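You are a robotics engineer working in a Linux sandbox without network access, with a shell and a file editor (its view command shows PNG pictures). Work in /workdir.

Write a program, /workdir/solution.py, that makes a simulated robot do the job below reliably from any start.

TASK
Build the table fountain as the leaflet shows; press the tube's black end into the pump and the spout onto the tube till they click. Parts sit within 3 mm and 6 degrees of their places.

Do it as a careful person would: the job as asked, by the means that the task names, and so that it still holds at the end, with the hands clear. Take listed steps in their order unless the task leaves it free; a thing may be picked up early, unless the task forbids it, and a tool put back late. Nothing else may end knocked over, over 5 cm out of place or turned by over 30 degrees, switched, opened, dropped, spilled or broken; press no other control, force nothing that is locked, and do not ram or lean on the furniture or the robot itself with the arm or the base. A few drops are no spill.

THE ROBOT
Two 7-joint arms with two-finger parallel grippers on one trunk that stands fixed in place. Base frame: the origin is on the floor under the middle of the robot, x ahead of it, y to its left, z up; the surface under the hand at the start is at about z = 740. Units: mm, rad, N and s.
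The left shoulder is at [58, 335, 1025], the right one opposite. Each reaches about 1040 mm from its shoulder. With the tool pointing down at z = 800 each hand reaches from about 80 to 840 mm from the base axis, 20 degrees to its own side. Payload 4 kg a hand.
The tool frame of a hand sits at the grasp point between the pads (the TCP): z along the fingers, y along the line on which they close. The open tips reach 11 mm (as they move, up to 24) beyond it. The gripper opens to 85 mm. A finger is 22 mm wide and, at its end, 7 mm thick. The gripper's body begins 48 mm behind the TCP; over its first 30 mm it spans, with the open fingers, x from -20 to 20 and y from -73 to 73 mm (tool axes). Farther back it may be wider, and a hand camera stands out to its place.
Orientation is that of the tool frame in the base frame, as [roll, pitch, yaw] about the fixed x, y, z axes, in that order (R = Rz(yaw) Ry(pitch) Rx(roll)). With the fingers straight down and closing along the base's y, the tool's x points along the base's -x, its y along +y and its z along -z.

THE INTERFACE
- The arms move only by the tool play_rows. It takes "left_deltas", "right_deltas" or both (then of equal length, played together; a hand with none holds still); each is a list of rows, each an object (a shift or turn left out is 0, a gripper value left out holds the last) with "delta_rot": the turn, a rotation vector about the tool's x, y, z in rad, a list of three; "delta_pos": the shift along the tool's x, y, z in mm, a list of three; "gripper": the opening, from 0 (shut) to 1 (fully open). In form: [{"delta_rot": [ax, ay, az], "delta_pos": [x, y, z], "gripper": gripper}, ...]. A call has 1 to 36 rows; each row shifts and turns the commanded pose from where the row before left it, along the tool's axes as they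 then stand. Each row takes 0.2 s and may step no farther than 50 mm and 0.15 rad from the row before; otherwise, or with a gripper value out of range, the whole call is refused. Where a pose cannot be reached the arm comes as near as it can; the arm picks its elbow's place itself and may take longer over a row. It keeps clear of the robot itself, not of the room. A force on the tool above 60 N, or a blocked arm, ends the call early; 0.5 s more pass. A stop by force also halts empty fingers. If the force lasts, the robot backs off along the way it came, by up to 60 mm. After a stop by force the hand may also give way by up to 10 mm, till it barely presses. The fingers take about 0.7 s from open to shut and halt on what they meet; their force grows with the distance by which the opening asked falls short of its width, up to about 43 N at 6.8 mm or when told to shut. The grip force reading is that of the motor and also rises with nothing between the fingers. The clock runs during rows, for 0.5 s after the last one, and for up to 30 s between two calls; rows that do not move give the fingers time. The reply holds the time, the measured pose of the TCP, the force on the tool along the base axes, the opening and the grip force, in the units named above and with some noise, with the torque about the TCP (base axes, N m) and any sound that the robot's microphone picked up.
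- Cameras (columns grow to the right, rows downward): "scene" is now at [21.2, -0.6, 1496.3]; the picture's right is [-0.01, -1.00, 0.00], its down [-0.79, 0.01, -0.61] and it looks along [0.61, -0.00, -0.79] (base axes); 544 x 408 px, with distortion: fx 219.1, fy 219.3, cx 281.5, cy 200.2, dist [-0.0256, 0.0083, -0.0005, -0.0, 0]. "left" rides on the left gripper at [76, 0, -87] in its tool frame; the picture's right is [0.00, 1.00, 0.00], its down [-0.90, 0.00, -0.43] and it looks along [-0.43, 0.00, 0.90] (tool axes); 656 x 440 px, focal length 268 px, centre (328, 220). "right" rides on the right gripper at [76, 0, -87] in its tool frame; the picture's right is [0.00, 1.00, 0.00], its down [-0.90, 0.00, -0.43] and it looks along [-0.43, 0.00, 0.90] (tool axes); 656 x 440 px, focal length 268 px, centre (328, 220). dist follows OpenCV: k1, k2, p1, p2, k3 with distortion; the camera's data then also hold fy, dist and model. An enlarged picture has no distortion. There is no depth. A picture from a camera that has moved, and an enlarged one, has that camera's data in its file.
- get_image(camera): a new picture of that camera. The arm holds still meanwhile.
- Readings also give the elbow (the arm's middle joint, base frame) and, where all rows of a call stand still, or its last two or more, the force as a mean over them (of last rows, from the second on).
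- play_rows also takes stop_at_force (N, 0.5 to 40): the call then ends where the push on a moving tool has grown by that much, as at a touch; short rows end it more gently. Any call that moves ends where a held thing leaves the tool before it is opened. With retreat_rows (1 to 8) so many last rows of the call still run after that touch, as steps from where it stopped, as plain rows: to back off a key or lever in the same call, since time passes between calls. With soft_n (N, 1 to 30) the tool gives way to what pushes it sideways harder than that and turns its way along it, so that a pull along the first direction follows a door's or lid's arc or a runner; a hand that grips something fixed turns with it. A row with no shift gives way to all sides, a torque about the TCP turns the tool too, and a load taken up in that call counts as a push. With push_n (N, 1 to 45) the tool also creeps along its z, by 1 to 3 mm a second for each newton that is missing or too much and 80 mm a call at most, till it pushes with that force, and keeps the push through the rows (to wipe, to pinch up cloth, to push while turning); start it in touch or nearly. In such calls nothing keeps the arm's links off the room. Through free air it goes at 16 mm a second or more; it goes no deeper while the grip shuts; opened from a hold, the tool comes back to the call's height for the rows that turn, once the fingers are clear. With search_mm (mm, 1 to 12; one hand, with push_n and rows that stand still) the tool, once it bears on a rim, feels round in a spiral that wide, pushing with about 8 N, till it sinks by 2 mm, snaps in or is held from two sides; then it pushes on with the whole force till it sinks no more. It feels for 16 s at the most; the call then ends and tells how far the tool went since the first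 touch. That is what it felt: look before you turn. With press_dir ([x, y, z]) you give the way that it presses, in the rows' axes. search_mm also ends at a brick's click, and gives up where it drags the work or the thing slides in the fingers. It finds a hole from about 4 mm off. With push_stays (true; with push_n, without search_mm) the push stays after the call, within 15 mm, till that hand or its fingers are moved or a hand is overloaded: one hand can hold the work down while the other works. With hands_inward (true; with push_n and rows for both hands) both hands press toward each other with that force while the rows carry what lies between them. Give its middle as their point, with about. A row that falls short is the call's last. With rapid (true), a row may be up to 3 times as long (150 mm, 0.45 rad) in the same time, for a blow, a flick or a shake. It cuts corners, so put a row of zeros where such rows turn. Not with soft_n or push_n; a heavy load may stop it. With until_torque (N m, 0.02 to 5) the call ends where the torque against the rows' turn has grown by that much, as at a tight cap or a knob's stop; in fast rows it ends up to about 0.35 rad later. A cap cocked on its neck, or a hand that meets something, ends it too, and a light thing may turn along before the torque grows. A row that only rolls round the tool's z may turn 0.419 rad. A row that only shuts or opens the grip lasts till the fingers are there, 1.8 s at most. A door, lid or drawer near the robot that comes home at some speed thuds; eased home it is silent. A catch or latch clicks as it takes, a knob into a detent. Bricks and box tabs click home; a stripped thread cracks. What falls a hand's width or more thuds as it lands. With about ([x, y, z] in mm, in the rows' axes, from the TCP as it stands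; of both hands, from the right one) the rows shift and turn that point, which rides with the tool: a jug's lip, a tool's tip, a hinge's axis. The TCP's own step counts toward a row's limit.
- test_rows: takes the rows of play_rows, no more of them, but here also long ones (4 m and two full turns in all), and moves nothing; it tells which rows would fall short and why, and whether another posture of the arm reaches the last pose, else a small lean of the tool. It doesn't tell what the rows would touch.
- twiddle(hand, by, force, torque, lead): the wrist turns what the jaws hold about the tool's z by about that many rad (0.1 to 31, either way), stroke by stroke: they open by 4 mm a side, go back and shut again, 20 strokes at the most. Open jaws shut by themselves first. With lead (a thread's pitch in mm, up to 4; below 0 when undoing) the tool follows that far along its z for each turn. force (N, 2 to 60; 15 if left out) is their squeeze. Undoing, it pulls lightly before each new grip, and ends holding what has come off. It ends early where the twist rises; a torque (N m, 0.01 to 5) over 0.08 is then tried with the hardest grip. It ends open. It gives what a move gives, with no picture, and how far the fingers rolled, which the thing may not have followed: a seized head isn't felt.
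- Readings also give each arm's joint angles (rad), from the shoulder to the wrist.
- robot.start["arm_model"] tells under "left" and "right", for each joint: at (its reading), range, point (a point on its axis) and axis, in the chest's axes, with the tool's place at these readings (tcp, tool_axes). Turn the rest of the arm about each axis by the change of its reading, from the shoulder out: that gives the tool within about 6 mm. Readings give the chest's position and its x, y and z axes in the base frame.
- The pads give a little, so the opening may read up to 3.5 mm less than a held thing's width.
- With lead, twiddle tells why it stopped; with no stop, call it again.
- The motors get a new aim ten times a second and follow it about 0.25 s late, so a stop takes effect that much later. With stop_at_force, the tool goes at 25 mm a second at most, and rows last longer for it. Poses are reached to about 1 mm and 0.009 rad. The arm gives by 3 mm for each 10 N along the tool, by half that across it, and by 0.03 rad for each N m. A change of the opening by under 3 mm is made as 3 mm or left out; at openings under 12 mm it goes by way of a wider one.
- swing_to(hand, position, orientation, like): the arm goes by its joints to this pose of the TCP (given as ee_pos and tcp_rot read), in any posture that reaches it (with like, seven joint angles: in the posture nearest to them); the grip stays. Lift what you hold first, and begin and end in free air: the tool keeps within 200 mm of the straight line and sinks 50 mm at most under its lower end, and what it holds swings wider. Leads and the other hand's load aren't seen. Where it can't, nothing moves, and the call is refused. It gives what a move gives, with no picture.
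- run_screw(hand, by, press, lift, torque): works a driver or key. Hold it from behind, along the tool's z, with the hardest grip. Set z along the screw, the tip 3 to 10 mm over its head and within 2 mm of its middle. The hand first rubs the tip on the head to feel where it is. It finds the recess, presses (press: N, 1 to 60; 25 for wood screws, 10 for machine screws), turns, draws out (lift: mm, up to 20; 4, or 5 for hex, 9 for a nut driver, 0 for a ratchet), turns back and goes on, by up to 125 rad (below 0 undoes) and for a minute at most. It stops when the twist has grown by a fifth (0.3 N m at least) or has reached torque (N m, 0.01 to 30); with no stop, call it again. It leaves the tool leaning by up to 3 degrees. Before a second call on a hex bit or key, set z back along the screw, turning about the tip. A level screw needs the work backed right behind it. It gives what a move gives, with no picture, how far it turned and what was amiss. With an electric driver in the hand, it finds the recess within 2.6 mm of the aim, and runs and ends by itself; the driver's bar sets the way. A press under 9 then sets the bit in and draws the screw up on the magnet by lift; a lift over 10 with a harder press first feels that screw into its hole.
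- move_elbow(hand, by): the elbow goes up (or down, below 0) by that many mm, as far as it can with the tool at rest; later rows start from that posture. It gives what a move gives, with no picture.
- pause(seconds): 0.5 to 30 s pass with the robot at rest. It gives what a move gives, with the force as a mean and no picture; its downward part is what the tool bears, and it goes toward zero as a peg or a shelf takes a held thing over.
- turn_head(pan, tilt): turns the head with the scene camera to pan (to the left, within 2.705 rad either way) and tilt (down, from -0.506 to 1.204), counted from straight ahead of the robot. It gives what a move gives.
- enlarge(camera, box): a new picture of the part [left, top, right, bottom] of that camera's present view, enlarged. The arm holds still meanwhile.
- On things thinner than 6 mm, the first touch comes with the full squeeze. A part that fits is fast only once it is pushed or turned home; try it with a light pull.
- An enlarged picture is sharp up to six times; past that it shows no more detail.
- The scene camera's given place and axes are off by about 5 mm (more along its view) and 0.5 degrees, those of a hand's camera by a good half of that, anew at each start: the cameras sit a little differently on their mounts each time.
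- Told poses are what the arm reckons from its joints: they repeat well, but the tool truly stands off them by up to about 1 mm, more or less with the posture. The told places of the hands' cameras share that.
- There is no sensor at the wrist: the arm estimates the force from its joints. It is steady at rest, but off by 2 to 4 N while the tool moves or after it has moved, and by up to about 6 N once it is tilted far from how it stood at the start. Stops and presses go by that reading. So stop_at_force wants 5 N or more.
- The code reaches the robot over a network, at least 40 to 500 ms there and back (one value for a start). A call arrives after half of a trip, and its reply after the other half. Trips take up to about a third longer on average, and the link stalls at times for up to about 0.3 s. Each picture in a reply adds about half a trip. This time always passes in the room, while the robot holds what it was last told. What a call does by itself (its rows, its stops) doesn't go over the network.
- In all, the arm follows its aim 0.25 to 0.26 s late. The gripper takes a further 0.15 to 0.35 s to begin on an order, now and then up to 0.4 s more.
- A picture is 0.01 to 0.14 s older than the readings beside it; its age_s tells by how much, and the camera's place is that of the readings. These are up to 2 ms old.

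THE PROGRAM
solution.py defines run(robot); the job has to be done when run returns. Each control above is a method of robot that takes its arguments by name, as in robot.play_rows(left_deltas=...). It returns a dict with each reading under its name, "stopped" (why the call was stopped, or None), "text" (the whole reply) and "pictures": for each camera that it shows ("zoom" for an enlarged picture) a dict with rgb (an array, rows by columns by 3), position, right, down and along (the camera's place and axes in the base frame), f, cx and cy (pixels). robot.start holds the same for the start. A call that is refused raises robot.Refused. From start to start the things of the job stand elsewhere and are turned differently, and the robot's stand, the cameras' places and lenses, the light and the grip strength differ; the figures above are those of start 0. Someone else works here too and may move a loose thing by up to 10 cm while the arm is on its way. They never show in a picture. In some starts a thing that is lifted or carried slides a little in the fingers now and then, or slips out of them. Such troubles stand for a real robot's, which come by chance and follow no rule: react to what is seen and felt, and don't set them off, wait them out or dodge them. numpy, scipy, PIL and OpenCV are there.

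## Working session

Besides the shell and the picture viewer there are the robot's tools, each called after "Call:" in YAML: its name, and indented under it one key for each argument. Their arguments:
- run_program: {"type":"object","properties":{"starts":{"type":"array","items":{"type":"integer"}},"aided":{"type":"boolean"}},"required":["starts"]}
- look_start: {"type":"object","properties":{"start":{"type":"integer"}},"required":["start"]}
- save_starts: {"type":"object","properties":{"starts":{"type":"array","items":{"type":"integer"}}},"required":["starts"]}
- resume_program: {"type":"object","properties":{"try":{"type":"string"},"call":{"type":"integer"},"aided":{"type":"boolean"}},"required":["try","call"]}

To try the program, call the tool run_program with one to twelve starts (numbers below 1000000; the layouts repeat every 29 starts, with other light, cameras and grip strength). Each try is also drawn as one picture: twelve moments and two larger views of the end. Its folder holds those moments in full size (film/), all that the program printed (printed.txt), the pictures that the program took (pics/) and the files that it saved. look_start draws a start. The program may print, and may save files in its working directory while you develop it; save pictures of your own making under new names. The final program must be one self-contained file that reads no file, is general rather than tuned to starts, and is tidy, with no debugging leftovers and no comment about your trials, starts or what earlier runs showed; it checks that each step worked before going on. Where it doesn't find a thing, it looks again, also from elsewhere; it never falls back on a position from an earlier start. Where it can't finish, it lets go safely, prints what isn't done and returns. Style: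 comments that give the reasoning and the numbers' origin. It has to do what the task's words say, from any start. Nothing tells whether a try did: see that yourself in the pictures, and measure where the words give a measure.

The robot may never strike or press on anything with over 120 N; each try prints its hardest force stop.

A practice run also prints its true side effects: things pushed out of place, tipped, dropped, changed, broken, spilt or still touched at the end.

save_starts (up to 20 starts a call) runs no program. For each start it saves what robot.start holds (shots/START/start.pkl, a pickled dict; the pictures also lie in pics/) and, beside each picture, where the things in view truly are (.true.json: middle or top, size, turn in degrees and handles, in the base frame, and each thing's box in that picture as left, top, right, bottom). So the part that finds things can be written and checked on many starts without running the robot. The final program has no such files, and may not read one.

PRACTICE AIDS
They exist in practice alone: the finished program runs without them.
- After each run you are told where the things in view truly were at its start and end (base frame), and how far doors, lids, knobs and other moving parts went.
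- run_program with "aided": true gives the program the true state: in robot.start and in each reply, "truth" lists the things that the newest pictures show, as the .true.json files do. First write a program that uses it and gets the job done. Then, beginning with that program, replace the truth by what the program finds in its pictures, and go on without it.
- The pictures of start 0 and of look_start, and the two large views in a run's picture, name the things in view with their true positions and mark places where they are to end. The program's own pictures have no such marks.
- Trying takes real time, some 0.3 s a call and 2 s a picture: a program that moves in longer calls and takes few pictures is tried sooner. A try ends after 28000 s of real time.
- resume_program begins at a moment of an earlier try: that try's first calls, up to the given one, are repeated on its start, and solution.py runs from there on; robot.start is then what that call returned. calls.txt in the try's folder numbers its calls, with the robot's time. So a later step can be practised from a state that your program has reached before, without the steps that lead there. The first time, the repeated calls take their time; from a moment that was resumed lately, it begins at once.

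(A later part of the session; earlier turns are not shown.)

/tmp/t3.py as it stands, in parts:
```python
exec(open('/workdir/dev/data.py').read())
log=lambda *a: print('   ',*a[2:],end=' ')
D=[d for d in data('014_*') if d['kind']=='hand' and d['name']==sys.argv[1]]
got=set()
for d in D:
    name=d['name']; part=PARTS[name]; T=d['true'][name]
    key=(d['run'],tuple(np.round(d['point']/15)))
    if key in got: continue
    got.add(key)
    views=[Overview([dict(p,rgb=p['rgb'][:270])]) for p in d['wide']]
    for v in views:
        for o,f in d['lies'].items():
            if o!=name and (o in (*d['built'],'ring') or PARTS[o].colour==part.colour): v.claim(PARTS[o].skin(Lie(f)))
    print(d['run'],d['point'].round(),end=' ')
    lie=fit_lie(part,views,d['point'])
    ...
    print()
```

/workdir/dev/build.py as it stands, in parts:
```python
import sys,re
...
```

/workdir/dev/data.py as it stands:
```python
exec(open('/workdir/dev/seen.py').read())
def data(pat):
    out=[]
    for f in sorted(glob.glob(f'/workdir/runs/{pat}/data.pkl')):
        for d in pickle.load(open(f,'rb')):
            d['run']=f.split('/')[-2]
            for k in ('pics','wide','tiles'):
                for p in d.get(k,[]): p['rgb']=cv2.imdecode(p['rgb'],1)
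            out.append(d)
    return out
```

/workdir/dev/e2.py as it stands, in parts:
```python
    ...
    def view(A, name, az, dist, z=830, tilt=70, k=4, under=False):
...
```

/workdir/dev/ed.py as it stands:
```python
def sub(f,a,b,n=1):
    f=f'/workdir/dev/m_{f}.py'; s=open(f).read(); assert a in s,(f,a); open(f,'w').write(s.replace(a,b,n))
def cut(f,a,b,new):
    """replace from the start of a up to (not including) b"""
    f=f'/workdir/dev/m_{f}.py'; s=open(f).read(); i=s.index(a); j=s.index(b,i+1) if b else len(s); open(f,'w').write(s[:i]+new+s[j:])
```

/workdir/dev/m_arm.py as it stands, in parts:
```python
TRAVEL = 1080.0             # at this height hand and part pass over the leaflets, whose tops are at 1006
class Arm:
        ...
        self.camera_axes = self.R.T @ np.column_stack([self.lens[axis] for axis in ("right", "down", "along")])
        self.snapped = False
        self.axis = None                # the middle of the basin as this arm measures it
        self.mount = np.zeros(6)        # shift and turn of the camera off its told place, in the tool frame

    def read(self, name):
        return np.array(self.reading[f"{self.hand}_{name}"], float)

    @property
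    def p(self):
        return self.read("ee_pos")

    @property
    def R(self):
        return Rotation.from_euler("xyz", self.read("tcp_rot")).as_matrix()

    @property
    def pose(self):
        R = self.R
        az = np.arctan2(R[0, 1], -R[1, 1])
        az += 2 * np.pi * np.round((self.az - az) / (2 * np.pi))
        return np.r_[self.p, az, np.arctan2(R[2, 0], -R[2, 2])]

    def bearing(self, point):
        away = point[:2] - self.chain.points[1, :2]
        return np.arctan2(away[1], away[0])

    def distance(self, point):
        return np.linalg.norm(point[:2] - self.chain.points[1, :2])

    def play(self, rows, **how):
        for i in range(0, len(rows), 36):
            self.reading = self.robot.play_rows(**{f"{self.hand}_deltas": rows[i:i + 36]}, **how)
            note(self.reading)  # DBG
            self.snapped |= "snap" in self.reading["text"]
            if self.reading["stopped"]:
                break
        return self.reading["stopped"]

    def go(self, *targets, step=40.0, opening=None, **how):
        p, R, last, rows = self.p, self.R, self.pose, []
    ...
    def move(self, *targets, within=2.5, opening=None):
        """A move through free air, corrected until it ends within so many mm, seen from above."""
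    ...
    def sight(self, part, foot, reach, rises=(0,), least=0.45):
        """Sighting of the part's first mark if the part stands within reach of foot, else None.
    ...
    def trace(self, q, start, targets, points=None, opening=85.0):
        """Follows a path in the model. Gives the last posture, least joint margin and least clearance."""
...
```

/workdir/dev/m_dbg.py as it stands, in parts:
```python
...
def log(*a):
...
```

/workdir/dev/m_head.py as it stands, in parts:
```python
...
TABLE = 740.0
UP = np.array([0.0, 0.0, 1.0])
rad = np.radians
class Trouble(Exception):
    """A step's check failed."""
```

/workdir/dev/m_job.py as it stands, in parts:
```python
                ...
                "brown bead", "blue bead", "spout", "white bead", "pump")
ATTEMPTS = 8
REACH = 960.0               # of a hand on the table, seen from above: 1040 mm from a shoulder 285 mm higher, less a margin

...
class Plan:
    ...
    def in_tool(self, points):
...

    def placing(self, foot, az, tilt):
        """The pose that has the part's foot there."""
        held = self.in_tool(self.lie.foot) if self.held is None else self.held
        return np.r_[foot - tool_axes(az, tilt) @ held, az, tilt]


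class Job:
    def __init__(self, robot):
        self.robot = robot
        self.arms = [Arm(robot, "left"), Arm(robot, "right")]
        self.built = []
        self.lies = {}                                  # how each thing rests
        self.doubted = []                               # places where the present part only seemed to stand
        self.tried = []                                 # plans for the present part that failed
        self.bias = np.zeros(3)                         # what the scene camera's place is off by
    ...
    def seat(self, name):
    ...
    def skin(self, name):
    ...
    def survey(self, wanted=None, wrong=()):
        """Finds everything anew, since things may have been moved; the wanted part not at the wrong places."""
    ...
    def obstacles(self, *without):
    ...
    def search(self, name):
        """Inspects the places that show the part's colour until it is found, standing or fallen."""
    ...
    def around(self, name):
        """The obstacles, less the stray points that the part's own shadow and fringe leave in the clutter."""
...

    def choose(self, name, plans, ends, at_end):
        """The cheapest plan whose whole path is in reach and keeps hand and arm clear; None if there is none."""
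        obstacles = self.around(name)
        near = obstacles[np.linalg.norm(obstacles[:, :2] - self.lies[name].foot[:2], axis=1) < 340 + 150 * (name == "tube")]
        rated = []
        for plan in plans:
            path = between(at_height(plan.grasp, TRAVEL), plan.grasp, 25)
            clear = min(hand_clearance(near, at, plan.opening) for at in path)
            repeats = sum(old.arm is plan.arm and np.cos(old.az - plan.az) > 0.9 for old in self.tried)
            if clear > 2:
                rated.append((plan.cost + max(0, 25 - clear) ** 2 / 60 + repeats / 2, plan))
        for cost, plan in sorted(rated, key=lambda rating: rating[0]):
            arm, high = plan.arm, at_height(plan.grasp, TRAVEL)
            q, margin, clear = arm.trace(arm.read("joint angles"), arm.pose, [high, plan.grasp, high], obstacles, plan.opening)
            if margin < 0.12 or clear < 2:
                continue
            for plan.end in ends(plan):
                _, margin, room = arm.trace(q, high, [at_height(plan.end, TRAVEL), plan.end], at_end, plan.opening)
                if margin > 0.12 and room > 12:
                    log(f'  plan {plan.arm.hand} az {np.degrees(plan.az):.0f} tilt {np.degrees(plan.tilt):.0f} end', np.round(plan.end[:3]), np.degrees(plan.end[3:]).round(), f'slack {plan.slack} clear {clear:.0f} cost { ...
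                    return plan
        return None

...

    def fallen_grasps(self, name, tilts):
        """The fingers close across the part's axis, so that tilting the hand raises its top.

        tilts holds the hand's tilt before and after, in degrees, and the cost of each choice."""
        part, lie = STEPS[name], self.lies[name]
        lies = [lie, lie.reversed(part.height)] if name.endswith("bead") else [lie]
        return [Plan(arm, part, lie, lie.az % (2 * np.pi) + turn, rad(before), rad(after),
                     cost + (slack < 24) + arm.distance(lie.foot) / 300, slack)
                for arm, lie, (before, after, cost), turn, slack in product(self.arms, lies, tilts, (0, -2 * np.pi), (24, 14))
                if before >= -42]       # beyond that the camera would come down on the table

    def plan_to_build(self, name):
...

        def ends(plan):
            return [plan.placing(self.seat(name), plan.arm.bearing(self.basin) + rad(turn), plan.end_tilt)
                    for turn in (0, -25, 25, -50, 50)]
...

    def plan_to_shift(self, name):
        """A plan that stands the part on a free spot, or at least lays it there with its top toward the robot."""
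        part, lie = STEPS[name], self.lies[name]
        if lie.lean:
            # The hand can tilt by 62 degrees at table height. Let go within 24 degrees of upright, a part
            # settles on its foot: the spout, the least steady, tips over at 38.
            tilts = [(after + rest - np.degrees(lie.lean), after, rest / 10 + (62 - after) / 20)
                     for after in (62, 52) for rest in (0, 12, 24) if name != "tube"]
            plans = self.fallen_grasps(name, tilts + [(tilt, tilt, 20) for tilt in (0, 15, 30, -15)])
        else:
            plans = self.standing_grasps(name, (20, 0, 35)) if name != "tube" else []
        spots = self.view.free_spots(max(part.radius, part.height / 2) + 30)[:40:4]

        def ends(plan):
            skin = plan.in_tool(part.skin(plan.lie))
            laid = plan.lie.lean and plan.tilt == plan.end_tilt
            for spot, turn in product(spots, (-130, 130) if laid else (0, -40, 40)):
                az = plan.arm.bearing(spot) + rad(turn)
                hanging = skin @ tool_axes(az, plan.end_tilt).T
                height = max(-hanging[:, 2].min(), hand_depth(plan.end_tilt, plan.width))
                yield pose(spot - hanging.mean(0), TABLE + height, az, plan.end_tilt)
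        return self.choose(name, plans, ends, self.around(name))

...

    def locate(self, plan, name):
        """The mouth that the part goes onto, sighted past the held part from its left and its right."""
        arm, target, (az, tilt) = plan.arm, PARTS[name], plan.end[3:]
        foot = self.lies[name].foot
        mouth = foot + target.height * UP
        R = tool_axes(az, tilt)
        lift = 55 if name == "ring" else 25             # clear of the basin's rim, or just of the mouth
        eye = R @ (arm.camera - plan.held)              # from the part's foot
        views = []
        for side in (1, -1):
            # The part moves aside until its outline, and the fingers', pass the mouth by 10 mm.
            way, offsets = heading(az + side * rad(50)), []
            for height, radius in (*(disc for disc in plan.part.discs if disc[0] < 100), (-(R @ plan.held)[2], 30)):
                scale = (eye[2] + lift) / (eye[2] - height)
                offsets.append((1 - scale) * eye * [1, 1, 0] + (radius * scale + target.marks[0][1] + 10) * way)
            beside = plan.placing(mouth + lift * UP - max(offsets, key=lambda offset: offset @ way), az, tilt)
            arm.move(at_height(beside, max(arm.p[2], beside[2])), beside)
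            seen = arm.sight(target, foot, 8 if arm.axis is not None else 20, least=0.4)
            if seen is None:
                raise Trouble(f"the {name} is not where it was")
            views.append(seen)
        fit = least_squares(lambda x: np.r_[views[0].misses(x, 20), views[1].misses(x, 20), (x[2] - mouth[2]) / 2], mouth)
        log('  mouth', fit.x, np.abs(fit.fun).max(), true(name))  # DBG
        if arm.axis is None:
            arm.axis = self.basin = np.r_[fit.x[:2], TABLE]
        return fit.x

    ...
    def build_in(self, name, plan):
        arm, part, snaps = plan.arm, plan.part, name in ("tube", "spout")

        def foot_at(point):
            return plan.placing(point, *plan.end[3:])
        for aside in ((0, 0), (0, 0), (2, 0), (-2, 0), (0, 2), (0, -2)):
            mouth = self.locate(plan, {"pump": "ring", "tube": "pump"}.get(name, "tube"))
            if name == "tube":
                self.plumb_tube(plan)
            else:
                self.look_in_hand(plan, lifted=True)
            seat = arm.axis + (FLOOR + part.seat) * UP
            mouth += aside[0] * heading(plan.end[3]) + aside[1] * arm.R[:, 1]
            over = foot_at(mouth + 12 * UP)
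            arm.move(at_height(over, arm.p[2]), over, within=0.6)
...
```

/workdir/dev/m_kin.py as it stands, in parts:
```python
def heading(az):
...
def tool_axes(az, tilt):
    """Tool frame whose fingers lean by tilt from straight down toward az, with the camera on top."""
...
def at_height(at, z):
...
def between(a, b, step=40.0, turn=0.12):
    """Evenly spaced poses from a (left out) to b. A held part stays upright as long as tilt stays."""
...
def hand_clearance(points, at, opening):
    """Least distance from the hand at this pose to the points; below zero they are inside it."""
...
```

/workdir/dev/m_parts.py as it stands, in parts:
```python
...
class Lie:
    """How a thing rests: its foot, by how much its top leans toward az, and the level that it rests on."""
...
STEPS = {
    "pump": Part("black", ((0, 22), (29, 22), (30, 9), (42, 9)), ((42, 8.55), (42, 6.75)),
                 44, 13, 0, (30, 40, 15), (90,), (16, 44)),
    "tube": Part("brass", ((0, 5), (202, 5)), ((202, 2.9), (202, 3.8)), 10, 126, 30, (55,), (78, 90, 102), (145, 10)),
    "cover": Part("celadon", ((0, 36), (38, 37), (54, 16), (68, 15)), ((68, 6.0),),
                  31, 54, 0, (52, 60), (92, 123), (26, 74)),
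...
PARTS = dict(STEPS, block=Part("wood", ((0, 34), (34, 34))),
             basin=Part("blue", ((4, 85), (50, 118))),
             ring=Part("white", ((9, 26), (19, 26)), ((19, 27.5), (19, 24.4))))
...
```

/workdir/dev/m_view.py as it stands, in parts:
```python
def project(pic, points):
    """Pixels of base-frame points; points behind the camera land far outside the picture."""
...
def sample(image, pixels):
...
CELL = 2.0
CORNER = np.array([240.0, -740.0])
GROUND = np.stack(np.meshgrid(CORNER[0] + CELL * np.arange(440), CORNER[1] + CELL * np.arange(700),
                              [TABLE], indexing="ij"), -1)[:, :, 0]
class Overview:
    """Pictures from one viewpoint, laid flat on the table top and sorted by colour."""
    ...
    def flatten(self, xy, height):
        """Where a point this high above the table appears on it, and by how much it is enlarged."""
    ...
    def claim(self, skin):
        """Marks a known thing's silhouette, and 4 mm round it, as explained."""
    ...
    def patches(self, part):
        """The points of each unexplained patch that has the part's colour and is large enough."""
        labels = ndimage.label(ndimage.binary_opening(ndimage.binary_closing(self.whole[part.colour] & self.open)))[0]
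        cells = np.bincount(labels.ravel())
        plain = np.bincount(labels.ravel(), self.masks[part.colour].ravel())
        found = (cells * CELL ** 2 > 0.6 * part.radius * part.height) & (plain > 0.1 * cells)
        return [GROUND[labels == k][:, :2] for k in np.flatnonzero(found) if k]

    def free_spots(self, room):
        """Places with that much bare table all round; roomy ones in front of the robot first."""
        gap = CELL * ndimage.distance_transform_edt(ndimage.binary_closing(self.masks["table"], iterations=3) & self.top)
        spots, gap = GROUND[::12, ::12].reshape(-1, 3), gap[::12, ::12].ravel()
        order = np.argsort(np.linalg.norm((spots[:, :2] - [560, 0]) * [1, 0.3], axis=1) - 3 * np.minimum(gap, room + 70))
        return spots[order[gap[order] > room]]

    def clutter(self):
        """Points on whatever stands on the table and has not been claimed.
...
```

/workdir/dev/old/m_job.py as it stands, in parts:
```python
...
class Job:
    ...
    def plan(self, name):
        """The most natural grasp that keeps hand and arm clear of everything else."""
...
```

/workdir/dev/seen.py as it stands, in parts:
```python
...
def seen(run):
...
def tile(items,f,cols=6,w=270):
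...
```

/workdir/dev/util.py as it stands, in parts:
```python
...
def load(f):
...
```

```bash
cd /workdir; python3 dev/rec.py '015_start[158]' 'tube' 3 | cut -c1-230; python3 dev/rec.py '015_start17' 'spout' 2; grep -h "TEXT" runs/015_*/log.txt | grep -v "snap\|as much as" | cut -c1-220 | sort | uniq -c | sort -rn | head -20
```

```text
## 015_start1
== tipping tube
 plan left az -0 tilt 55 end [625. 72. 928.] [-25. 55.] slack 20 clear 30 cost 2.4
 grip 0 9.7 32.3 F [1.4 1.2 0.9]
NOTE tipped tube None TRUE [577, 434] z [739, 751] tilt 90
== tube 0
 places [[577, 444], [757, 212]] TRUE [577, 434] z [739, 751] tilt 90
 lie 3 share 0.81 lean 93 az 90 off -8.6 mid [577.94 438.72 741.09]
 inspected [576.88 443.88 740. ] TRUE [577, 434] z [739, 751] tilt 90
 ends [np.float64(3), np.float64(0.0625)]
 plan left az -90 tilt -27 end [609. 79. 938.] [-25. 60.] slack 24 clear 23 cost 1.9
 grip 0 9.7 31.8 F [2. 1. 2.6]
 TEXT ['left hand out of reach, approached as far as the arm can: row 18 (row 18: joint 4 at its end (1 is at the shoulder); short by 5 mm and 0 rad)']
 grip 0 9.7 31.6 F [1.6 3.1 1.8]
TROUBLE the left arm fell short TRUE [577, 434] z [739, 751] tilt 90
== tube 1
 places [[578, 442], [757, 212]] TRUE [578, 434] z [739, 751] tilt 90
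 lie 3 share 0.83 lean 91 az 89 off -7.8 mid [579.65 438. 738.99]
 inspected [578.19 442.36 740. ] TRUE [578, 434] z [739, 751] tilt 90
 ends [np.float64(3), np.float64(0)]
 plan left az -91 tilt -29 end [606. 81. 940.] [-25. 60.] slack 24 clear 20 cost 2.8
 grip 0 9.7 32.4 F [1.9 0.5 2.6]
 TEXT ['left hand out of reach, approached as far as the arm can: row 19 (row 19: joint 4 at its end (1 is at the shoulder); short by 12 mm and 0 rad)']
 grip 0 9.7 31.8 F [ 0.9 1.6 -0.5]
 TEXT ['left hand out of reach, approached as far as the arm can: row 10 (row 10: joint 6, 7 at its end (1 is at the shoulder); short by 7 mm and 0.035 rad)']
 TEXT ['heard: thud, thud']
TROUBLE the left arm fell short TRUE [578, 434] z [739, 751] tilt 90
== tube 2
 places [[555, 223], [757, 212]] TRUE [534, 212] z [738, 814] tilt 71
 lie 3 share 0.51 lean 75 az 295 off -0.2 mid [536.46 208.48 771.5 ]
 inspected [554.6 223.14 740. ] TRUE [534, 212] z [738, 814] tilt 71
 inspected [756.65 212.31 740. ] TRUE [534, 212] z [738, 814] tilt 71
 places [[773, 354]] TRUE [534, 212] z [738, 814] tilt 71
 inspected [773.43 353.55 740. ] TRUE [534, 212] z [738, 814] tilt 71
 places [] TRUE [534, 212] z [738, 814] tilt 71
 places [] TRUE [534, 212] z [738, 814] tilt 71
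 places [[533, 216], [748, 202]] TRUE [534, 212] z [738, 814] tilt 71
 lie 3 share 0.53 lean 73 az 294 off -1.8 mid [535.43 209.53 772.78]
 inspected [532.76 215.9 740. ] TRUE [534, 212] z [738, 814] tilt 71
 places [[530, 237]] TRUE [534, 212] z [738, 814] tilt 71
 lie 3 share 0.53 lean 69 az 295 off -2.4 mid [536.47 212.53 778.77]
 inspected [530.28 236.8 740. ] TRUE [534, 212] z [738, 814] tilt 71
 places [] TRUE [534, 212] z [738, 814] tilt 71
TROUBLE it was not found TRUE [534, 212] z [738, 814] tilt 71
## 015_start5
== tipping tube
 plan left az -7 tilt 55 end [674. 23. 928.] [-27. 55.] slack 20 clear 30 cost 2.1
 grip 0 9.5 31.2 F [-4. -1.3 -1.7]
NOTE tipped tube None TRUE [550, 243] z [739, 751] tilt 90
== tube 0
 places [[556, 242], [772, 221], [592, -692]] TRUE [550, 243] z [739, 751] tilt 90
 lie 3 share 0.99 lean 90 az 238 off -3.1 mid [551.46 244.17 742.57]
 inspected [555.96 242.08 740. ] TRUE [550, 243] z [739, 751] tilt 90
 ends [np.float64(0), np.float64(2.9375)]
 plan left az -122 tilt -20 end [657. 32. 933.] [-27. 70.] slack 24 clear 17 cost 3.8
 grip 0 9.5 30.8 F [ 0.1 -0.8 -1.7]
 TEXT ['left hand out of reach, approached as far as the arm can: row 21 (row 21: joint 4 at its end (1 is at the shoulder); short by 13 mm and 0 rad)']
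 grip 0 9.5 30.6 F [-3.7 -1.7 -0.6]
TROUBLE the left arm fell short TRUE [550, 243] z [739, 751] tilt 90
== tube 1
 places [[555, 243], [650, 176], [768, 218], [592, -692]] TRUE [549, 243] z [739, 751] tilt 90
 lie 3 share 1.00 lean 90 az 57 off -1.4 mid [549.71 245.06 743.46]
 inspected [554.9 243.13 740. ] TRUE [549, 243] z [739, 751] tilt 90
 ends [np.float64(3), np.float64(0)]
 plan left az -123 tilt -20 end [659. 31. 933.] [-27. 70.] slack 24 clear 12 cost 5.9
 grip 0 9.5 30.1 F [-0.5 0.9 -1.7]
 TEXT ['left hand out of reach, approached as far as the arm can: row 22 (row 22: joint 4 at its end (1 is at the shoulder); short by 38 mm and 0 rad)']
 grip 0 9.5 30.7 F [-1.7 0.2 -1.4]
TROUBLE the left arm fell short TRUE [549, 243] z [739, 751] tilt 90
== tube 2
 places [[554, 243], [772, 221], [592, -692]] TRUE [548, 243] z [739, 751] tilt 90
 lie 3 share 1.00 lean 90 az 237 off -2.4 mid [549.63 244.88 742.59]
 inspected [554.34 242.91 740. ] TRUE [548, 243] z [739, 751] tilt 90
 ends [np.float64(0), np.float64(3)]
 plan left az -123 tilt -20 end [658. 32. 933.] [-27. 70.] slack 24 clear 12 cost 6.8
 grip 0 9.5 30.8 F [-0.2 -1.4 -0.7]
 TEXT ['left hand out of reach, approached as far as the arm can: row 21 (row 21: joint 4 at its end (1 is at the shoulder); short by 13 mm and 0 rad)']
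 grip 0 9.5 30.8 F [-5.1 -1.5 -1.9]
TROUBLE the left arm fell short TRUE [548, 243] z [739, 751] tilt 90
## 015_start8
== tipping tube
 plan left az -4 tilt 55 end [625. 23. 928.] [-29. 55.] slack 20 clear 30 cost 2.3
 grip 0 9.6 31.1 F [0.1 0.4 2.3]
NOTE tipped tube None TRUE [455, 246] z [739, 751] tilt 90
== tube 0
 places [[456, 246], [685, 172], [546, -690]] TRUE [455, 246] z [739, 751] tilt 90
 lie 3 share 1.00 lean 90 az 120 off -0.9 mid [456.35 245.08 743.92]
 inspected [456.44 245.56 740. ] TRUE [455, 246] z [739, 751] tilt 90
 ends [np.float64(0), np.float64(3)]
 plan left az 120 tilt -30 end [610. 32. 937.] [-29. 60.] slack 24 clear 30 cost 1.6
 grip 0 9.6 31 F [-1.2 1.4 1.9]
 TEXT ['left hand out of reach, approached as far as the arm can: row 1 (row 1: joint 4 at its end (1 is at the shoulder); short by 39 mm and 0 rad)']
 grip 0 9.6 30.4 F [-0.1 1.6 0.7]
TROUBLE the left arm fell short TRUE [449, 33] z [816, 1018] tilt 1
== tube 1
 places [[458, 246], [685, 172], [546, -690]] TRUE [456, 247] z [739, 751] tilt 90
 lie 3 share 1.00 lean 91 az 120 off -1.6 mid [457.32 246.72 744.67]
 inspected [457.84 246.1 740. ] TRUE [456, 247] z [739, 751] tilt 90
 ends [np.float64(0), np.float64(3)]
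 plan left az 120 tilt -31 end [610. 32. 937.] [-29. 60.] slack 24 clear 30 cost 2.1
 grip 0 9.6 30.5 F [-1. 1.3 0.8]
 TEXT ['left hand out of reach, approached as far as the arm can: row 1 (row 1: joint 4 at its end (1 is at the shoulder); short by 6 mm and 0.017 rad)']
 TEXT ['left hand out of reach, approached as far as the arm can: row 1 (row 1: joint 4 at its end (1 is at the shoulder); short by 3 mm and 0.017 rad)']
 TEXT ['left hand out of reach, approached as far as the arm can: row 1 (row 1: joint 4 at its end (1 is at the shoulder); short by 3 mm and 0.017 rad)']
 TEXT ['left hand out of reach, approached as far as the arm can: row 1 (row 1: joint 4 at its end (1 is at the shoulder); short by 29 mm and 0 rad)']
 grip 0 9.6 30.9 F [0.3 2. 1. ]
TROUBLE the left arm fell short TRUE [450, 33] z [817, 1020] tilt 0
== tube 2
 places [[459, 248], [685, 171], [546, -690]] TRUE [457, 248] z [739, 751] tilt 90
 lie 3 share 1.00 lean 90 az 299 off -0.9 mid [458.57 247.81 743.94]
 inspected [458.81 247.65 740. ] TRUE [457, 248] z [739, 751] tilt 90
 ends [np.float64(3), np.float64(0)]
 plan left az 119 tilt -30 end [610. 32. 937.] [-29. 60.] slack 24 clear 30 cost 2.6
 grip 0 9.6 30.8 F [-0.3 1.3 3.3]
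 TEXT ['left hand out of reach, approached as far as the arm can: row 1 (row 1: joint 4 at its end (1 is at the shoulder); short by 29 mm and 0 rad)']
 grip 0 9.6 31.2 F [0.4 1. 0.3]
TROUBLE the left arm fell short TRUE [453, 32] z [816, 1019] tilt 2
## 015_start17
== tipping spout
 plan right az 22 tilt 35 end [673. -82. 999.] [22. 35.] slack 20 clear 30 cost 1.7
 grip 0 30.4 26.9 F [ 1.2 0.5 -0.5]
NOTE tipped spout None TRUE [425, -399] z [730, 779] tilt 107
== spout 0
 places [[427, -399], [915, -209]] TRUE [425, -399] z [730, 779] tilt 107
 lie 3 share 1.00 lean 107 az 165 off 0.1 mid [ 426.12 -397.91 753.39]
 inspected [ 426.54 -399.24 740. ] TRUE [425, -399] z [730, 779] tilt 107
TROUBLE no grasp is clear TRUE [425, -399] z [730, 779] tilt 107
== spout 1
 places [[426, -399], [915, -209]] TRUE [425, -399] z [730, 779] tilt 107
 lie 3 share 1.00 lean 107 az 166 off -0.1 mid [ 426.33 -398.01 753.17]
 inspected [ 426.49 -399.19 740. ] TRUE [425, -399] z [730, 779] tilt 107
TROUBLE no grasp is clear TRUE [425, -399] z [730, 779] tilt 107
      3     TEXT ['left hand out of reach, approached as far as the arm can: row 1 (row 1: joint 4 at its end (1 is at the shoulder); short by 39.0 mm and 0.0 rad)']
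      2     TEXT ['left hand out of reach, approached as far as the arm can: row 21 (row 21: joint 4 at its end (1 is at the shoulder); short by 13.0 mm and 0.0 rad)']
      2     TEXT ['left hand out of reach, approached as far as the arm can: row 1 (row 1: joint 4 at its end (1 is at the shoulder); short by 3.0 mm and 0.017 rad)']
      2     TEXT ['left hand out of reach, approached as far as the arm can: row 1 (row 1: joint 4 at its end (1 is at the shoulder); short by 29.0 mm and 0.0 rad)']
      1     TEXT ['left hand out of reach, approached as far as the arm can: row 29 (row 29: joint 4 at its end (1 is at the shoulder); short by 19.0 mm and 0.0 rad)']
      1     TEXT ['left hand out of reach, approached as far as the arm can: row 29 (row 29: joint 4 at its end (1 is at the shoulder); short by 10.0 mm and 0.0 rad)']
      1     TEXT ['left hand out of reach, approached as far as the arm can: row 22 (row 22: joint 4 at its end (1 is at the shoulder); short by 38.0 mm and 0.0 rad)']
      1     TEXT ['left hand out of reach, approached as far as the arm can: row 21 (row 21: joint 4 at its end (1 is at the shoulder); short by 11.0 mm and 0.0 rad)']
      1     TEXT ['left hand out of reach, approached as far as the arm can: row 19 (row 19: joint 4 at its end (1 is at the shoulder); short by 12.0 mm and 0.0 rad)']
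      1     TEXT ['left hand out of reach, approached as far as the arm can: row 18 (row 18: joint 4 at its end (1 is at the shoulder); short by 5.0 mm and 0.0 rad)']
      1     TEXT ['left hand out of reach, approached as far as the arm can: row 10 (row 10: joint 6, 7 at its end (1 is at the shoulder); short by 7.0 mm and 0.035 rad)']
      1     TEXT ['left hand out of reach, approached as far as the arm can: row 1 (row 1: joint 4 at its end (1 is at the shoulder); short by 6.0 mm and 0.017 rad)']
      1     TEXT ['left hand out of reach, approached as far as the arm can: row 1 (row 1: joint 4 at its end (1 is at the shoulder); short by 20.0 mm and 0.0 rad)']
      1     TEXT ['heard: thud, thud']
```

```bash
cd /workdir; python3 - <<'EOF'
import pickle
s=pickle.load(open('shots/0/start.pkl','rb')); print(s['arm_model']['left']['range'])
EOF
for s in 1 5 8; do awk '/^== tube 0/{f=1} /^== tube 1/{f=0} f' runs/015_start$s/log.txt | grep -A7 "grip 0" | grep " go " | head -4 | sed 's/  */ /g' | cut -c1-200; echo; done
awk '/^== tube 1/{f=1} /^== tube 2/{f=0} f' runs/015_start1/log.txt | grep -A12 "grip 0" | grep " go \|TEXT\|grip" | sed 's/  */ /g' | cut -c1-200
python3 - <<'EOF'
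import glob,re
for d in sorted(glob.glob('/workdir/runs/012_*')):
    m=0;w=''
    for l in open(d+'/log.txt'):
        if l.startswith('=='): cur=l.strip()
        r=re.search(r" q \[(.*?)\]",l)
        if r:
            q=[float(v) for v in r.group(1).split()]
            if q[3]>m: m=q[3]; w=cur
    print(d[-8:],m,w)
EOF
```

```text
[[-3.05433, 3.05433], [-2.19911, 2.19911], [-3.05433, 3.05433], [0.03491, 2.53073], [-3.05433, 3.05433], [-2.04204, 2.04204], [-3.05433, 3.05433]]
 l go [ 577.4 382.8 1080. ] [-90. -27.] err [-1.4 -0.4 -0.2] F [1.3 1. 0.2] w 9.7 t 319.1 q [0.2 0.5 0. 1.2 0.5 1.5 1.4]
 l go [429.7 78.4 974.2] [-25. 60.] err [ 1.5 -0.4 38.2] F [1.8 2.9 1.8] w 9.7 t 324.2 q [ 0.1 0.2 -0.9 2.5 -0.8 -0.7 0.5]
 l go [ 431.2 77.8 1080. ] [-25. 60.] err [ 0. -0.2 0.2] F [ 1.9 1.6 -0.5] w 9.7 t 326.7 q [-0. -0.1 -0.7 2.4 -0.9 -0.2 0.7]
 l go [577.3 382.6 796.4] [-90. -27.] err [0.9 0.6 0.2] F [1.9 1.1 0.8] w 9.7 t 332.8 q [0.3 0.8 0.2 1.6 0.5 0.9 1.1]

 l go [ 522.4 199.9 1080. ] [-122. -21.] err [0.8 0.1 0.1] F [-0.1 -1.2 -2. ] w 9.5 t 265.7 q [ 0.4 0.4 -0.1 1.4 0.4 1.4 1.5]
 l go [436.8 53.9 969.6] [-27. 70.] err [ 1.2 -0.6 87. ] F [-3.5 -1.7 -0.6] w 9.5 t 273.2 q [-1.1 -0.5 -1.6 2.5 -2.8 0.7 2.4]
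 l go [ 438. 53.3 1080. ] [-27. 69.] err [ 0.1 -0.6 -0.1] F [-3. -0.9 -1.3] w 9.5 t 274.9 q [-1. -0.4 -1.4 2.5 -2.8 0.6 2.4]
 l go [522.8 199.8 798.3] [-122. -20.] err [-0.5 -1.1 -1. ] F [-1.1 0. -1.3] w 9.5 t 282.3 q [ 0.3 0.8 -0.3 1.8 0.8 0.8 0.9]

 l go [ 427. 294.8 1080. ] [121. -30.] err [ 0.3 -1.2 0.2] F [-1. 1.5 -0.4] w 9.6 t 297.7 q [-0.5 0. -0.1 1.9 -0.6 1.2 -1.6]
 l go [429.1 43.3 974.7] [-29. 60.] err [ 0.7 -0.6 -0.7] F [0. 1.5 0.7] w 9.6 t 308.4 q [-0.1 0.9 -1.5 2.5 2.2 1.5 -2.2]
 l go [501.9 176.8 974.7] [-29. 60.] err [ -72. -134.1 -0.3] F [-0.1 1.6 0.7] w 9.6 t 309.6 q [-0.1 0.9 -1.5 2.5 2.2 1.5 -2.2]
 l go [ 429.9 42.7 1080. ] [-29. 60.] err [-0.5 -0.4 0.4] F [ 0.9 -0.3 -1.7] w 9.6 t 311.9 q [-0.4 0.7 -1.9 2.3 1.8 1.2 -1.8]

 grip 0 9.7 32.4 F [1.9 0.5 2.6]
 l go [ 579. 378.4 1080. ] [-91. -29.] err [-0.7 -1.5 -0.9] F [2.7 1.2 0.1] w 9.7 t 375.8 q [0.4 0.5 0.4 1.2 0.3 1.5 1.5]
 TEXT ['left hand out of reach, approached as far as the arm can: row 19 (row 19: joint 4 at its end (1 is at the shoulder); short by 12.0 mm and 0.0 rad)']
 l go [416.9 84.2 977.2] [-25. 60.] err [ 2.1 -0.1 44.8] F [ 1. 1.5 -0.6] w 9.7 t 381.9 q [-0.4 0.3 -1.5 2.5 -1. -0.9 0.8]
 grip 0 9.7 31.8 F [ 0.9 1.6 -0.5]
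 l go [ 419. 83.9 1080. ] [-25. 60.] err [ 0.1 -0.1 0.5] F [ 1.9 2.4 -0.7] w 9.7 t 384.4 q [-0.9 0.4 -2. 2.4 -1.3 -0.8 1.2]
 TEXT ['left hand out of reach, approached as far as the arm can: row 10 (row 10: joint 6, 7 at its end (1 is at the shoulder); short by 7.0 mm and 0.035 rad)']
 l go [578.8 378.3 797.1] [-91. -29.] err [ -68.9 -127.4 282.3] F [ 0.8 0.3 -0.2] w 9.7 t 388.0 q [-0.5 1.2 -2.2 1.4 -1.9 -2. 3.1]
 TEXT ['heard: thud, thud']
 grip 34 33.6 0.0 F [0.8 0.4 0.4]Traceback (most recent call last):
  File "<stdin>", line 9, in <module>
NameError: name 'cur' is not defined. Did you mean: 'chr'?
```

```bash
cd /workdir; python3 - <<'EOF'
import glob,re
for d in sorted(glob.glob('/workdir/runs/01[02]_*')):
    m={};cur=''
    for l in open(d+'/log.txt'):
        if l.startswith('=='): cur=l.strip()[3:-2]
        r=re.search(r" q \[(.*?)\]",l)
        if r:
            q=[float(v) for v in r.group(1).split()]
            m[cur]=max(m.get(cur,0),q[3])
    print(d[-11:],{k:v for k,v in m.items() if v>=2.4})
EOF
grep -h "^  plan" runs/01[45]_*/log.txt | head -3
```

```text
/010_start0 {}
/010_start1 {}
/010_start5 {}
/012_start1 {'tube': 2.4, 'blue bead': 2.4, 'spout': 2.4}
012_start10 {}
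012_start11 {'white bead': 2.4, 'brown bead': 2.4, 'spout': 2.4}
012_start12 {'large dish': 2.4, 'blue bead': 2.4}
012_start13 {'cover': 2.4, 'large dish': 2.4, 'white bead': 2.4, 'spout': 2.4}
012_start14 {'pump': 2.4, 'large dish': 2.4, 'blue bead': 2.4}
012_start15 {'white bead': 2.4}
012_start16 {'cover': 2.4}
/012_start6 {'tube': 2.4, 'large dish': 2.4, 'white bead': 2.4, 'blue bead': 2.4}
/012_start7 {'pump': 2.4, 'white bead': 2.4}
/012_start8 {'cover': 2.4}
/012_start9 {'pump': 2.4, 'cover': 2.4, 'large dish': 2.4, 'blue bead': 2.4, 'spout': 2.4}
  plan left az -23 tilt 30 end [674.  24. 787.] [-27.  30.] slack 20 clear 30 cost 1.5
  plan left az -183 tilt -36 end [523. 180. 763.] [-59.  52.] slack 14 clear 7 cost 9.6
  plan left az -19 tilt 30 end [674.  24. 787.] [-27.  30.] slack 20 clear 30 cost 1.7
```

```bash
cd /workdir; cat > /tmp/e.py <<'EOF'
exec(open('/workdir/dev/ed.py').read())
cut('job','    def placing(self, foot, az, tilt):','class Job:','''    @property
    def hold(self):
        return self.in_tool(self.lie.foot) if self.held is None else self.held

    def placing(self, foot, az, tilt):
        """The pose that has the part's foot there."""
        return np.r_[foot - tool_axes(az, tilt) @ self.hold, az, tilt]

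    def beside(self, target, foot, az, tilt):
        """Two poses, left and right of the target's mouth, from which the camera sees it past the held part."""
        R = tool_axes(az, tilt)
        lift = 55 if target is PARTS["ring"] else 25    # clear of the basin's rim, or just of the mouth
        eye = R @ (self.arm.camera - self.hold)         # from the part's foot
        poses = []
        for way in (heading(az + rad(50)), heading(az - rad(50))):
            # The part moves aside until its outline, and the fingers', pass the mouth by 10 mm.
            offsets = []
            for height, radius in (*(disc for disc in self.part.discs if disc[0] < 100), (-(R @ self.hold)[2], 30)):
                scale = (eye[2] + lift) / (eye[2] - height)
                offsets.append((1 - scale) * eye * [1, 1, 0] + (radius * scale + target.marks[0][1] + 10) * way)
            poses.append(self.placing(foot + (target.height + lift) * UP - offsets[np.argmax(offsets @ way)], az, tilt))
        return poses


''')
cut('job','    def locate(self, plan, name):','        fit = least_squares(lambda x: np.r_[views[0]','''    def locate(self, plan, name):
        """The mouth that the part goes onto, sighted from its left and its right."""
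        arm, target, foot = plan.arm, PARTS[name], self.lies[name].foot
        mouth = foot + target.height * UP
        views = []
        for at in plan.beside(target, foot, *plan.end[3:]):
            arm.move(at_height(at, max(arm.p[2], at[2])), at)
            views.append(arm.sight(target, foot, 8 if arm.axis is not None else 20, least=0.4))
            if views[-1] is None:
                raise Trouble(f"the {name} is not where it was")
''')
sub('job','''            for plan.end in ends(plan):
                _, margin, room = arm.trace(q, high, [at_height(plan.end, TRAVEL), plan.end], at_end, plan.opening)
                if margin > 0.12 and room > 12:
''','''            for path in ways(plan):
                _, margin, room = arm.trace(q, high, [at_height(path[0], TRAVEL), *path], at_end, plan.opening)
                if margin > 0.12 and room > 12:
                    plan.end = path[-1]
''')
sub('job','def choose(self, name, plans, ends, at_end):\n        """The cheapest plan whose whole path is in reach and keeps hand and arm clear; None if there is none."""',
 'def choose(self, name, plans, ways, at_end):\n        """The cheapest plan whose whole path is in reach and keeps hand and arm clear; None if there is none.\n\n        ways gives a plan\'s possible paths to where the part is let go, and at_end the obstacles to these."""')
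cut('job','''        def ends(plan):
            return [plan.placing''','    def plan_to_shift','''        def ways(plan):
            for turn in (0, -25, 25, -50, 50):
                turned = plan.arm.bearing(self.basin) + rad(turn), plan.end_tilt
                yield [*plan.beside(PARTS[onto], self.lies[onto].foot, *turned), plan.placing(self.seat(name), *turned)]
        onto = ONTO.get(name, "tube")
        return self.choose(name, plans, ways, self.obstacles(name, "ring", *self.built))

''')
sub('job','        def ends(plan):\n            skin','        def ways(plan):\n            skin')
sub('job','yield pose(spot - hanging.mean(0), TABLE + height, az, plan.end_tilt)\n        return self.choose(name, plans, ends,','yield [pose(spot - hanging.mean(0), TABLE + height, az, plan.end_tilt)]\n        return self.choose(name, plans, ways,')
sub('job','{"pump": "ring", "tube": "pump"}.get(name, "tube")','ONTO.get(name, "tube")')
sub('job','ATTEMPTS = 8\n','ONTO = {"pump": "ring", "tube": "pump"}         # all other parts go onto the tube\nATTEMPTS = 8\n')
EOF
python3 /tmp/e.py; python3 dev/build.py mode=tip
cat > dev/fake.py <<'EOF'
exec(open('/workdir/dev/seen.py').read())
import json,time
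class Fake:
    class Refused(Exception): pass
    def __init__(s,n): s.start=pickle.load(open(f'/workdir/shots/{n}/start.pkl','rb'))
def fake_job(n):
    r=Fake(n); job=Job(r)
    for arm in job.arms:
        arm.reading=dict(r.start); h=arm.hand
        arm.reading[h+'_ee_pos']=arm.parked[:3]; arm.reading[h+'_tcp_rot']=Rotation.from_matrix(tool_axes(*arm.parked[3:])).as_euler('xyz'); arm.reading[h+'_joint angles']=arm.rest; arm.az=arm.parked[3]
    return job
EOF
ls shots/17 shots/17/pics; ls runs/015_start17/pics | tail -12; cat runs/015_start17/pics/$(ls runs/015_start17/pics | grep json | grep -v true | tail -1) | head -c 600
```

```text
1330 lines
shots/17:
pics
start.pkl

shots/17/pics:
000_left.json
000_left.png
000_left.true.json
000_right.json
000_right.png
000_right.true.json
000_scene.json
000_scene.png
000_scene.true.json
588_zoom.json
588_zoom.png
590_zoom.json
590_zoom.png
592_zoom.json
592_zoom.png
594_scene.json
594_scene.png
595_zoom.json
595_zoom.png
596_zoom.json
596_zoom.png
{"position": [23.4, -0.2, 1499.5], "right": [-0.0016, -1.0, 0.0], "down": [-0.7643, 0.0013, -0.6449], "along": [0.6449, -0.0011, -0.7643], "f": 565.9, "cx": 46.5, "cy": 165.1, "age_s": 0.028}
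```

```bash
cd /workdir; cat >> dev/fake.py <<'EOF'
def load_pic(f):
    p={k:(np.array(v) if isinstance(v,list) else v) for k,v in json.load(open(f+'.json')).items()}; p['rgb']=cv2.imread(f+'.png')[:,:,::-1].copy(); return p
def last_tiles(run,k=-1):
    fs=sorted(glob.glob(f'/workdir/runs/{run}/pics/*_scene.png'),key=lambda f:int(os.path.basename(f).split('_')[0]))
    n=int(os.path.basename(fs[k]).split('_')[0]); d=os.path.dirname(fs[k])
    return [load_pic(f'{d}/{n+i:03d}_zoom') for i in (1,2)]
EOF
cat > /tmp/p.py <<'EOF'
exec(open('/workdir/dev/fake.py').read())
job=fake_job(17); tiles=last_tiles('015_start17')
job.scene_view=lambda: Overview(tiles)
job.basin=np.array([680.,-80,740]); job.built=list(STEPS)[:-1]
job.survey(); print(job.lies.keys())
part=STEPS['spout']; lie=Lie(np.zeros(3),rad(165),rad(107)); lie.foot=np.array([426,-398,753.4])-lie.axis*18.5
job.lies['spout']=lie; job.view.claim(job.skin('spout')); job.clutter=job.view.clutter()
obs=job.around('spout'); near=obs[np.linalg.norm(obs[:,:2]-lie.foot[:2],axis=1)<340]
tilts = [(after + rest - np.degrees(lie.lean), after, rest / 10 + (62 - after) / 20) for after in (62, 52) for rest in (0, 12, 24)]+[(t,t,20) for t in (0,15,30,-15)]
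for p in job.fallen_grasps('spout',tilts):
    if p.slack<24: continue
    arm=p.arm; high=at_height(p.grasp,TRAVEL)
    clear=min(hand_clearance(near,at,p.opening) for at in between(high,p.grasp,25))
    q,m,c=arm.trace(arm.read('joint angles'),arm.pose,[high,p.grasp,high],obs,p.opening)
    if arm.hand=='right': print(arm.hand,np.degrees([p.az,p.tilt,p.end_tilt]).round(),round(clear),round(m,2),round(c),None if q is None else q.round(1))
print(job.view.free_spots(48)[:40:4])
EOF
python3 /tmp/p.py
```

```text
dict_keys(['tube', 'large dish', 'middle dish', 'cover', 'small dish', 'brown bead', 'blue bead', 'white bead', 'pump', 'basin', 'ring', 'block', 'spout'])
right [165. -33.  62.] 30 -0.15 30 [ 0.4 -0.3  0.4  2.1  0.3  0.7  2.7]
right [-195.  -33.   62.] 30 -1.0 -1 None
right [165. -21.  62.] 30 -0.01 30 [-0.4 -0.1 -0.2  1.9  0.   1.   3.1]
right [-195.  -21.   62.] 30 -0.84 30 [-0.9 -0.1 -0.6  1.9 -0.1  1.  -3.1]
right [165. -31.  52.] 30 -0.12 30 [-0.  -0.2  0.1  2.1  0.1  0.7  2.9]
right [-195.  -31.   52.] 30 -1.23 30 [-0.2 -0.2 -0.   2.1  0.1  0.7 -3.3]
right [165.   0.   0.] 30 0.01 30 [-0.3  0.2 -0.1  1.6  0.   1.4  3. ]
right [-195.    0.    0.] 30 -0.31 30 [-0.4  0.2 -0.2  1.6  0.   1.4 -3.3]
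right [165.  15.  15.] 30 0.01 30 [-0.3  0.4 -0.1  1.3  0.   1.7  3. ]
right [-195.   15.   15.] 30 -0.26 30 [-0.3  0.4 -0.2  1.3  0.   1.7 -3.3]
right [165.  30.  30.] 30 -0.02 30 [-0.2  0.6 -0.1  1.1 -0.   2.   3.1]
right [-195.   30.   30.] 30 -0.25 30 [-0.3  0.6 -0.2  1.1  0.1  2.  -3.3]
right [165. -15. -15.] 30 0.01 30 [-0.4 -0.  -0.2  1.8  0.   1.1  3. ]
right [-195.  -15.  -15.] 30 -0.55 30 [-0.6 -0.  -0.4  1.8  0.   1.1 -3.2]
[[ 528.  100.  740.]
 [ 504.   76.  740.]
 [ 528.  172.  740.]
 [ 504.  172.  740.]
 [ 480.   28.  740.]
 [ 480.   52.  740.]
 [ 504. -212.  740.]
 [ 528.  268.  740.]
 [ 504. -236.  740.]
 [ 528.   52.  740.]]
```

```bash
cd /workdir; cat > /tmp/e.py <<'EOF'
exec(open('/workdir/dev/ed.py').read())
sub('job','def fallen_grasps(self, name, tilts):','def fallen_grasps(self, name, tilts, turns=(0, -2 * np.pi)):')
sub('job','product(self.arms, lies, tilts, (0, -2 * np.pi), (24, 14))','product(self.arms, lies, tilts, turns, (24, 14))')
sub('job','''            plans = self.fallen_grasps(name, tilts + [(tilt, tilt, 20) for tilt in (0, 15, 30, -15)])
''','''            plans = self.fallen_grasps(name, tilts)
            plans += self.fallen_grasps(name, [(tilt, tilt, 20) for tilt in (0, 15, 30, -15)], (-np.pi, 0, -2 * np.pi))
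''')
sub('job','''            laid = plan.lie.lean and plan.tilt == plan.end_tilt
            for spot, turn in product(spots, (-130, 130) if laid else (0, -40, 40)):
''','''            turns = (0, -40, 40)
            if plan.lie.lean and plan.tilt == plan.end_tilt:
                turns = (-130, 130) if np.cos(plan.az - plan.lie.az) > 0 else (50, -50)
            for spot, turn in product(spots, turns):
''')
EOF
python3 /tmp/e.py; python3 dev/build.py mode=tip
cat > /tmp/t1.py <<'EOF'
exec(open('/workdir/dev/data.py').read())
name=sys.argv[2]
D=[d for d in data(sys.argv[1]) if d['kind']=='hand']
items=[]; got=set()
for d in D:
    T=d['true'][d['name']]; key=(d['run'],d['name'],tuple(np.round(np.array(T['centre'])/10)))
    if d['name']!=name or key in got or np.linalg.norm(d['point'][:2]-T['centre'][:2])>60: continue
    got.add(key); print(key[:2],len(d['wide']),T['centre'],T['tilt'])
    for pic in d['wide']:
        v=Overview([pic]); n=75 if name=='tube' else 45
        for o,f in d['lies'].items():
            if o!=name and (o in (*d['built'],'ring') or PARTS[o].colour==PARTS[name].colour): v.claim(PARTS[o].skin(Lie(f)))
        i,j=((v.flatten(np.array(T['centre'][:2]),T['centre'][2]-740)[0]-CORNER)/CELL).astype(int)
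        flat=np.nan_to_num(sample(pic['rgb'].astype(np.float32),project(pic,GROUND))).astype(np.uint8)
        m=np.zeros(v.seen.shape,bool)
        for p in v.patches(PARTS[name]):
            ij=np.round((p-CORNER)/CELL).astype(int); m[ij[:,0],ij[:,1]]=1
        c=lambda a: np.pad(a,[(n,n),(n,n)]+[(0,0)]*(a.ndim-2))[i:i+2*n,j:j+2*n]
        f=cv2.resize(c(flat),(390,390),interpolation=cv2.INTER_CUBIC); mm=cv2.resize(c(m).astype(np.uint8),(390,390),interpolation=0)
        f[(mm>0)^(ndimage.binary_erosion(mm,iterations=1))]=(255,0,255)
        items.append((f"{d['run'][9:]} {d['name']}",f))
tile(items,'/tmp/a.png',cols=min(6,len(items)),w=260)
EOF
python3 /tmp/t1.py 015_start1 tube
```

```text
1333 lines
('015_start1', 'tube') 3 [577.0, 434.0, 745.0] 90
('015_start1', 'tube') 3 [534.0, 212.0, 776.0] 71
```

View /tmp/a.png

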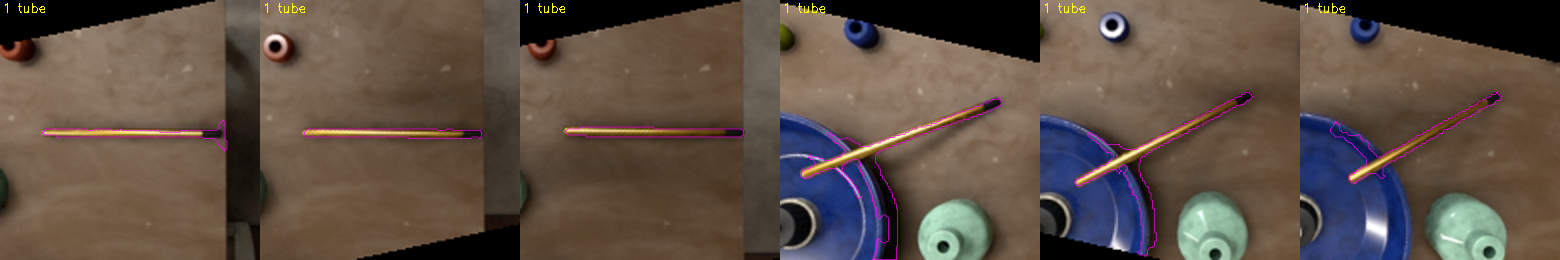

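```bash
cd /workdir; cat > /tmp/e.py <<'EOF'
exec(open('/workdir/dev/ed.py').read())
cut('view','        return [GROUND[labels == k]','    def free_spots','''        patches = [GROUND[labels == k][:, :2] for k in np.flatnonzero(found) if k]
        return [self.in_line(patch) for patch in patches] if part is PARTS["tube"] else patches

    def in_line(self, patch):
        """Rids the tube's patch of the edges of whatever it leans on."""
        brass = patch[self.at(self.masks["brass"], patch)].astype(np.float32)
        dx, dy, *point = cv2.fitLine(brass, cv2.DIST_L1, 0, 0.01, 0.01).ravel()
        return patch[np.abs((patch - point) @ [dy, -dx]) < 9]

''')
EOF
python3 /tmp/e.py; python3 dev/build.py mode=drop; sed -i "s/data('014_\*')/data(sys.argv[2])/" /tmp/t3.py; python3 /tmp/t3.py tube '015_*' 2>&1 | grep -E "off -?[0-9]{1,2}\." | cut -c1-170
```

```text
1340 lines
015_start1 [577. 444. 740.]     3 share 0.89 lean 88 az 269 off -5.3 mid [578.22 437.66 742.55] [577.0, 434.0, 745.0] 90 True [np.float64(0.0), np.float64(3.0)]
015_start1 [578. 442. 740.]     3 share 0.88 lean 91 az 89 off -6.4 mid [579.81 437.65 739.8 ] [578.0, 434.0, 745.0] 90 True [np.float64(3.0), np.float64(0.0)]
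015_start1 [555. 223. 740.]     3 share 0.96 lean 109 az 116 off -0.9 mid [535.71 213.15 776.08] [534.0, 212.0, 776.0] 71 True [np.float64(3.0), np.float64(0.0)]
015_start1 [533. 216. 740.]     3 share 0.93 lean 71 az 295 off -1.0 mid [535.37 213.21 777.1 ] [534.0, 212.0, 776.0] 71 True [np.float64(0.06), np.float64(3.0)]
015_start1 [530. 237. 740.]     3 share 0.87 lean 109 az 116 off -0.7 mid [536.2  212.89 776.96] [534.0, 212.0, 776.0] 71 True [np.float64(3.0), np.float64(0.0)]
015_start1 [532. 217. 740.]     3 share 0.96 lean 109 az 116 off -1.0 mid [535.44 213.53 777.01] [534.0, 212.0, 776.0] 71 True [np.float64(3.0), np.float64(0.06)]
015_start1 [532. 218. 740.]     3 share 0.92 lean 71 az 296 off -0.9 mid [535.86 212.71 776.37] [534.0, 212.0, 776.0] 71 True [np.float64(0.0), np.float64(3.0)]
015_start1 [ 544. -671.  740.]     3 share 0.41 lean -3 az 89 off -84.2 mid [ 527.77 -673.42  756.95] [534.0, 212.0, 776.0] 71 False 
015_start12 [434. -67. 740.]     3 share 1.00 lean 90 az 198 off -2.3 mid [432.32 -68.25 742.73] [432.0, -69.0, 745.0] 90 True [np.float64(0.0), np.float64(2.88)]
015_start17 [482. 277. 740.]     3 share 1.00 lean 90 az 91 off -0.7 mid [482.45 269.97 744.46] [481.0, 270.0, 745.0] 90 True [np.float64(0.0), np.float64(3.0)]
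015_start3 [ 408. -115.  740.]     3 share 1.00 lean 90 az 203 off -1.7 mid [ 408.15 -115.03  743.19] [408.0, -117.0, 745.0] 90 True [np.float64(0.0), np.float64(3.0)]
015_start5 [556. 242. 740.]     3 share 0.99 lean 90 az 238 off -3.1 mid [551.46 244.17 742.57] [550.0, 243.0, 745.0] 90 True [np.float64(0.0), np.float64(2.94)]
015_start8 [456. 246. 740.]     3 share 1.00 lean 90 az 120 off -0.9 mid [456.35 245.08 743.92] [455.0, 246.0, 745.0] 90 True [np.float64(0.0), np.float64(3.0)]
015_start8 [458. 246. 740.]     3 share 1.00 lean 91 az 120 off -1.6 mid [457.32 246.72 744.67] [456.0, 247.0, 745.0] 90 True [np.float64(0.0), np.float64(3.0)]
015_start8 [459. 248. 740.]     3 share 1.00 lean 90 az 299 off -0.9 mid [458.57 247.81 743.94] [457.0, 248.0, 745.0] 90 True [np.float64(3.0), np.float64(0.0)]
```

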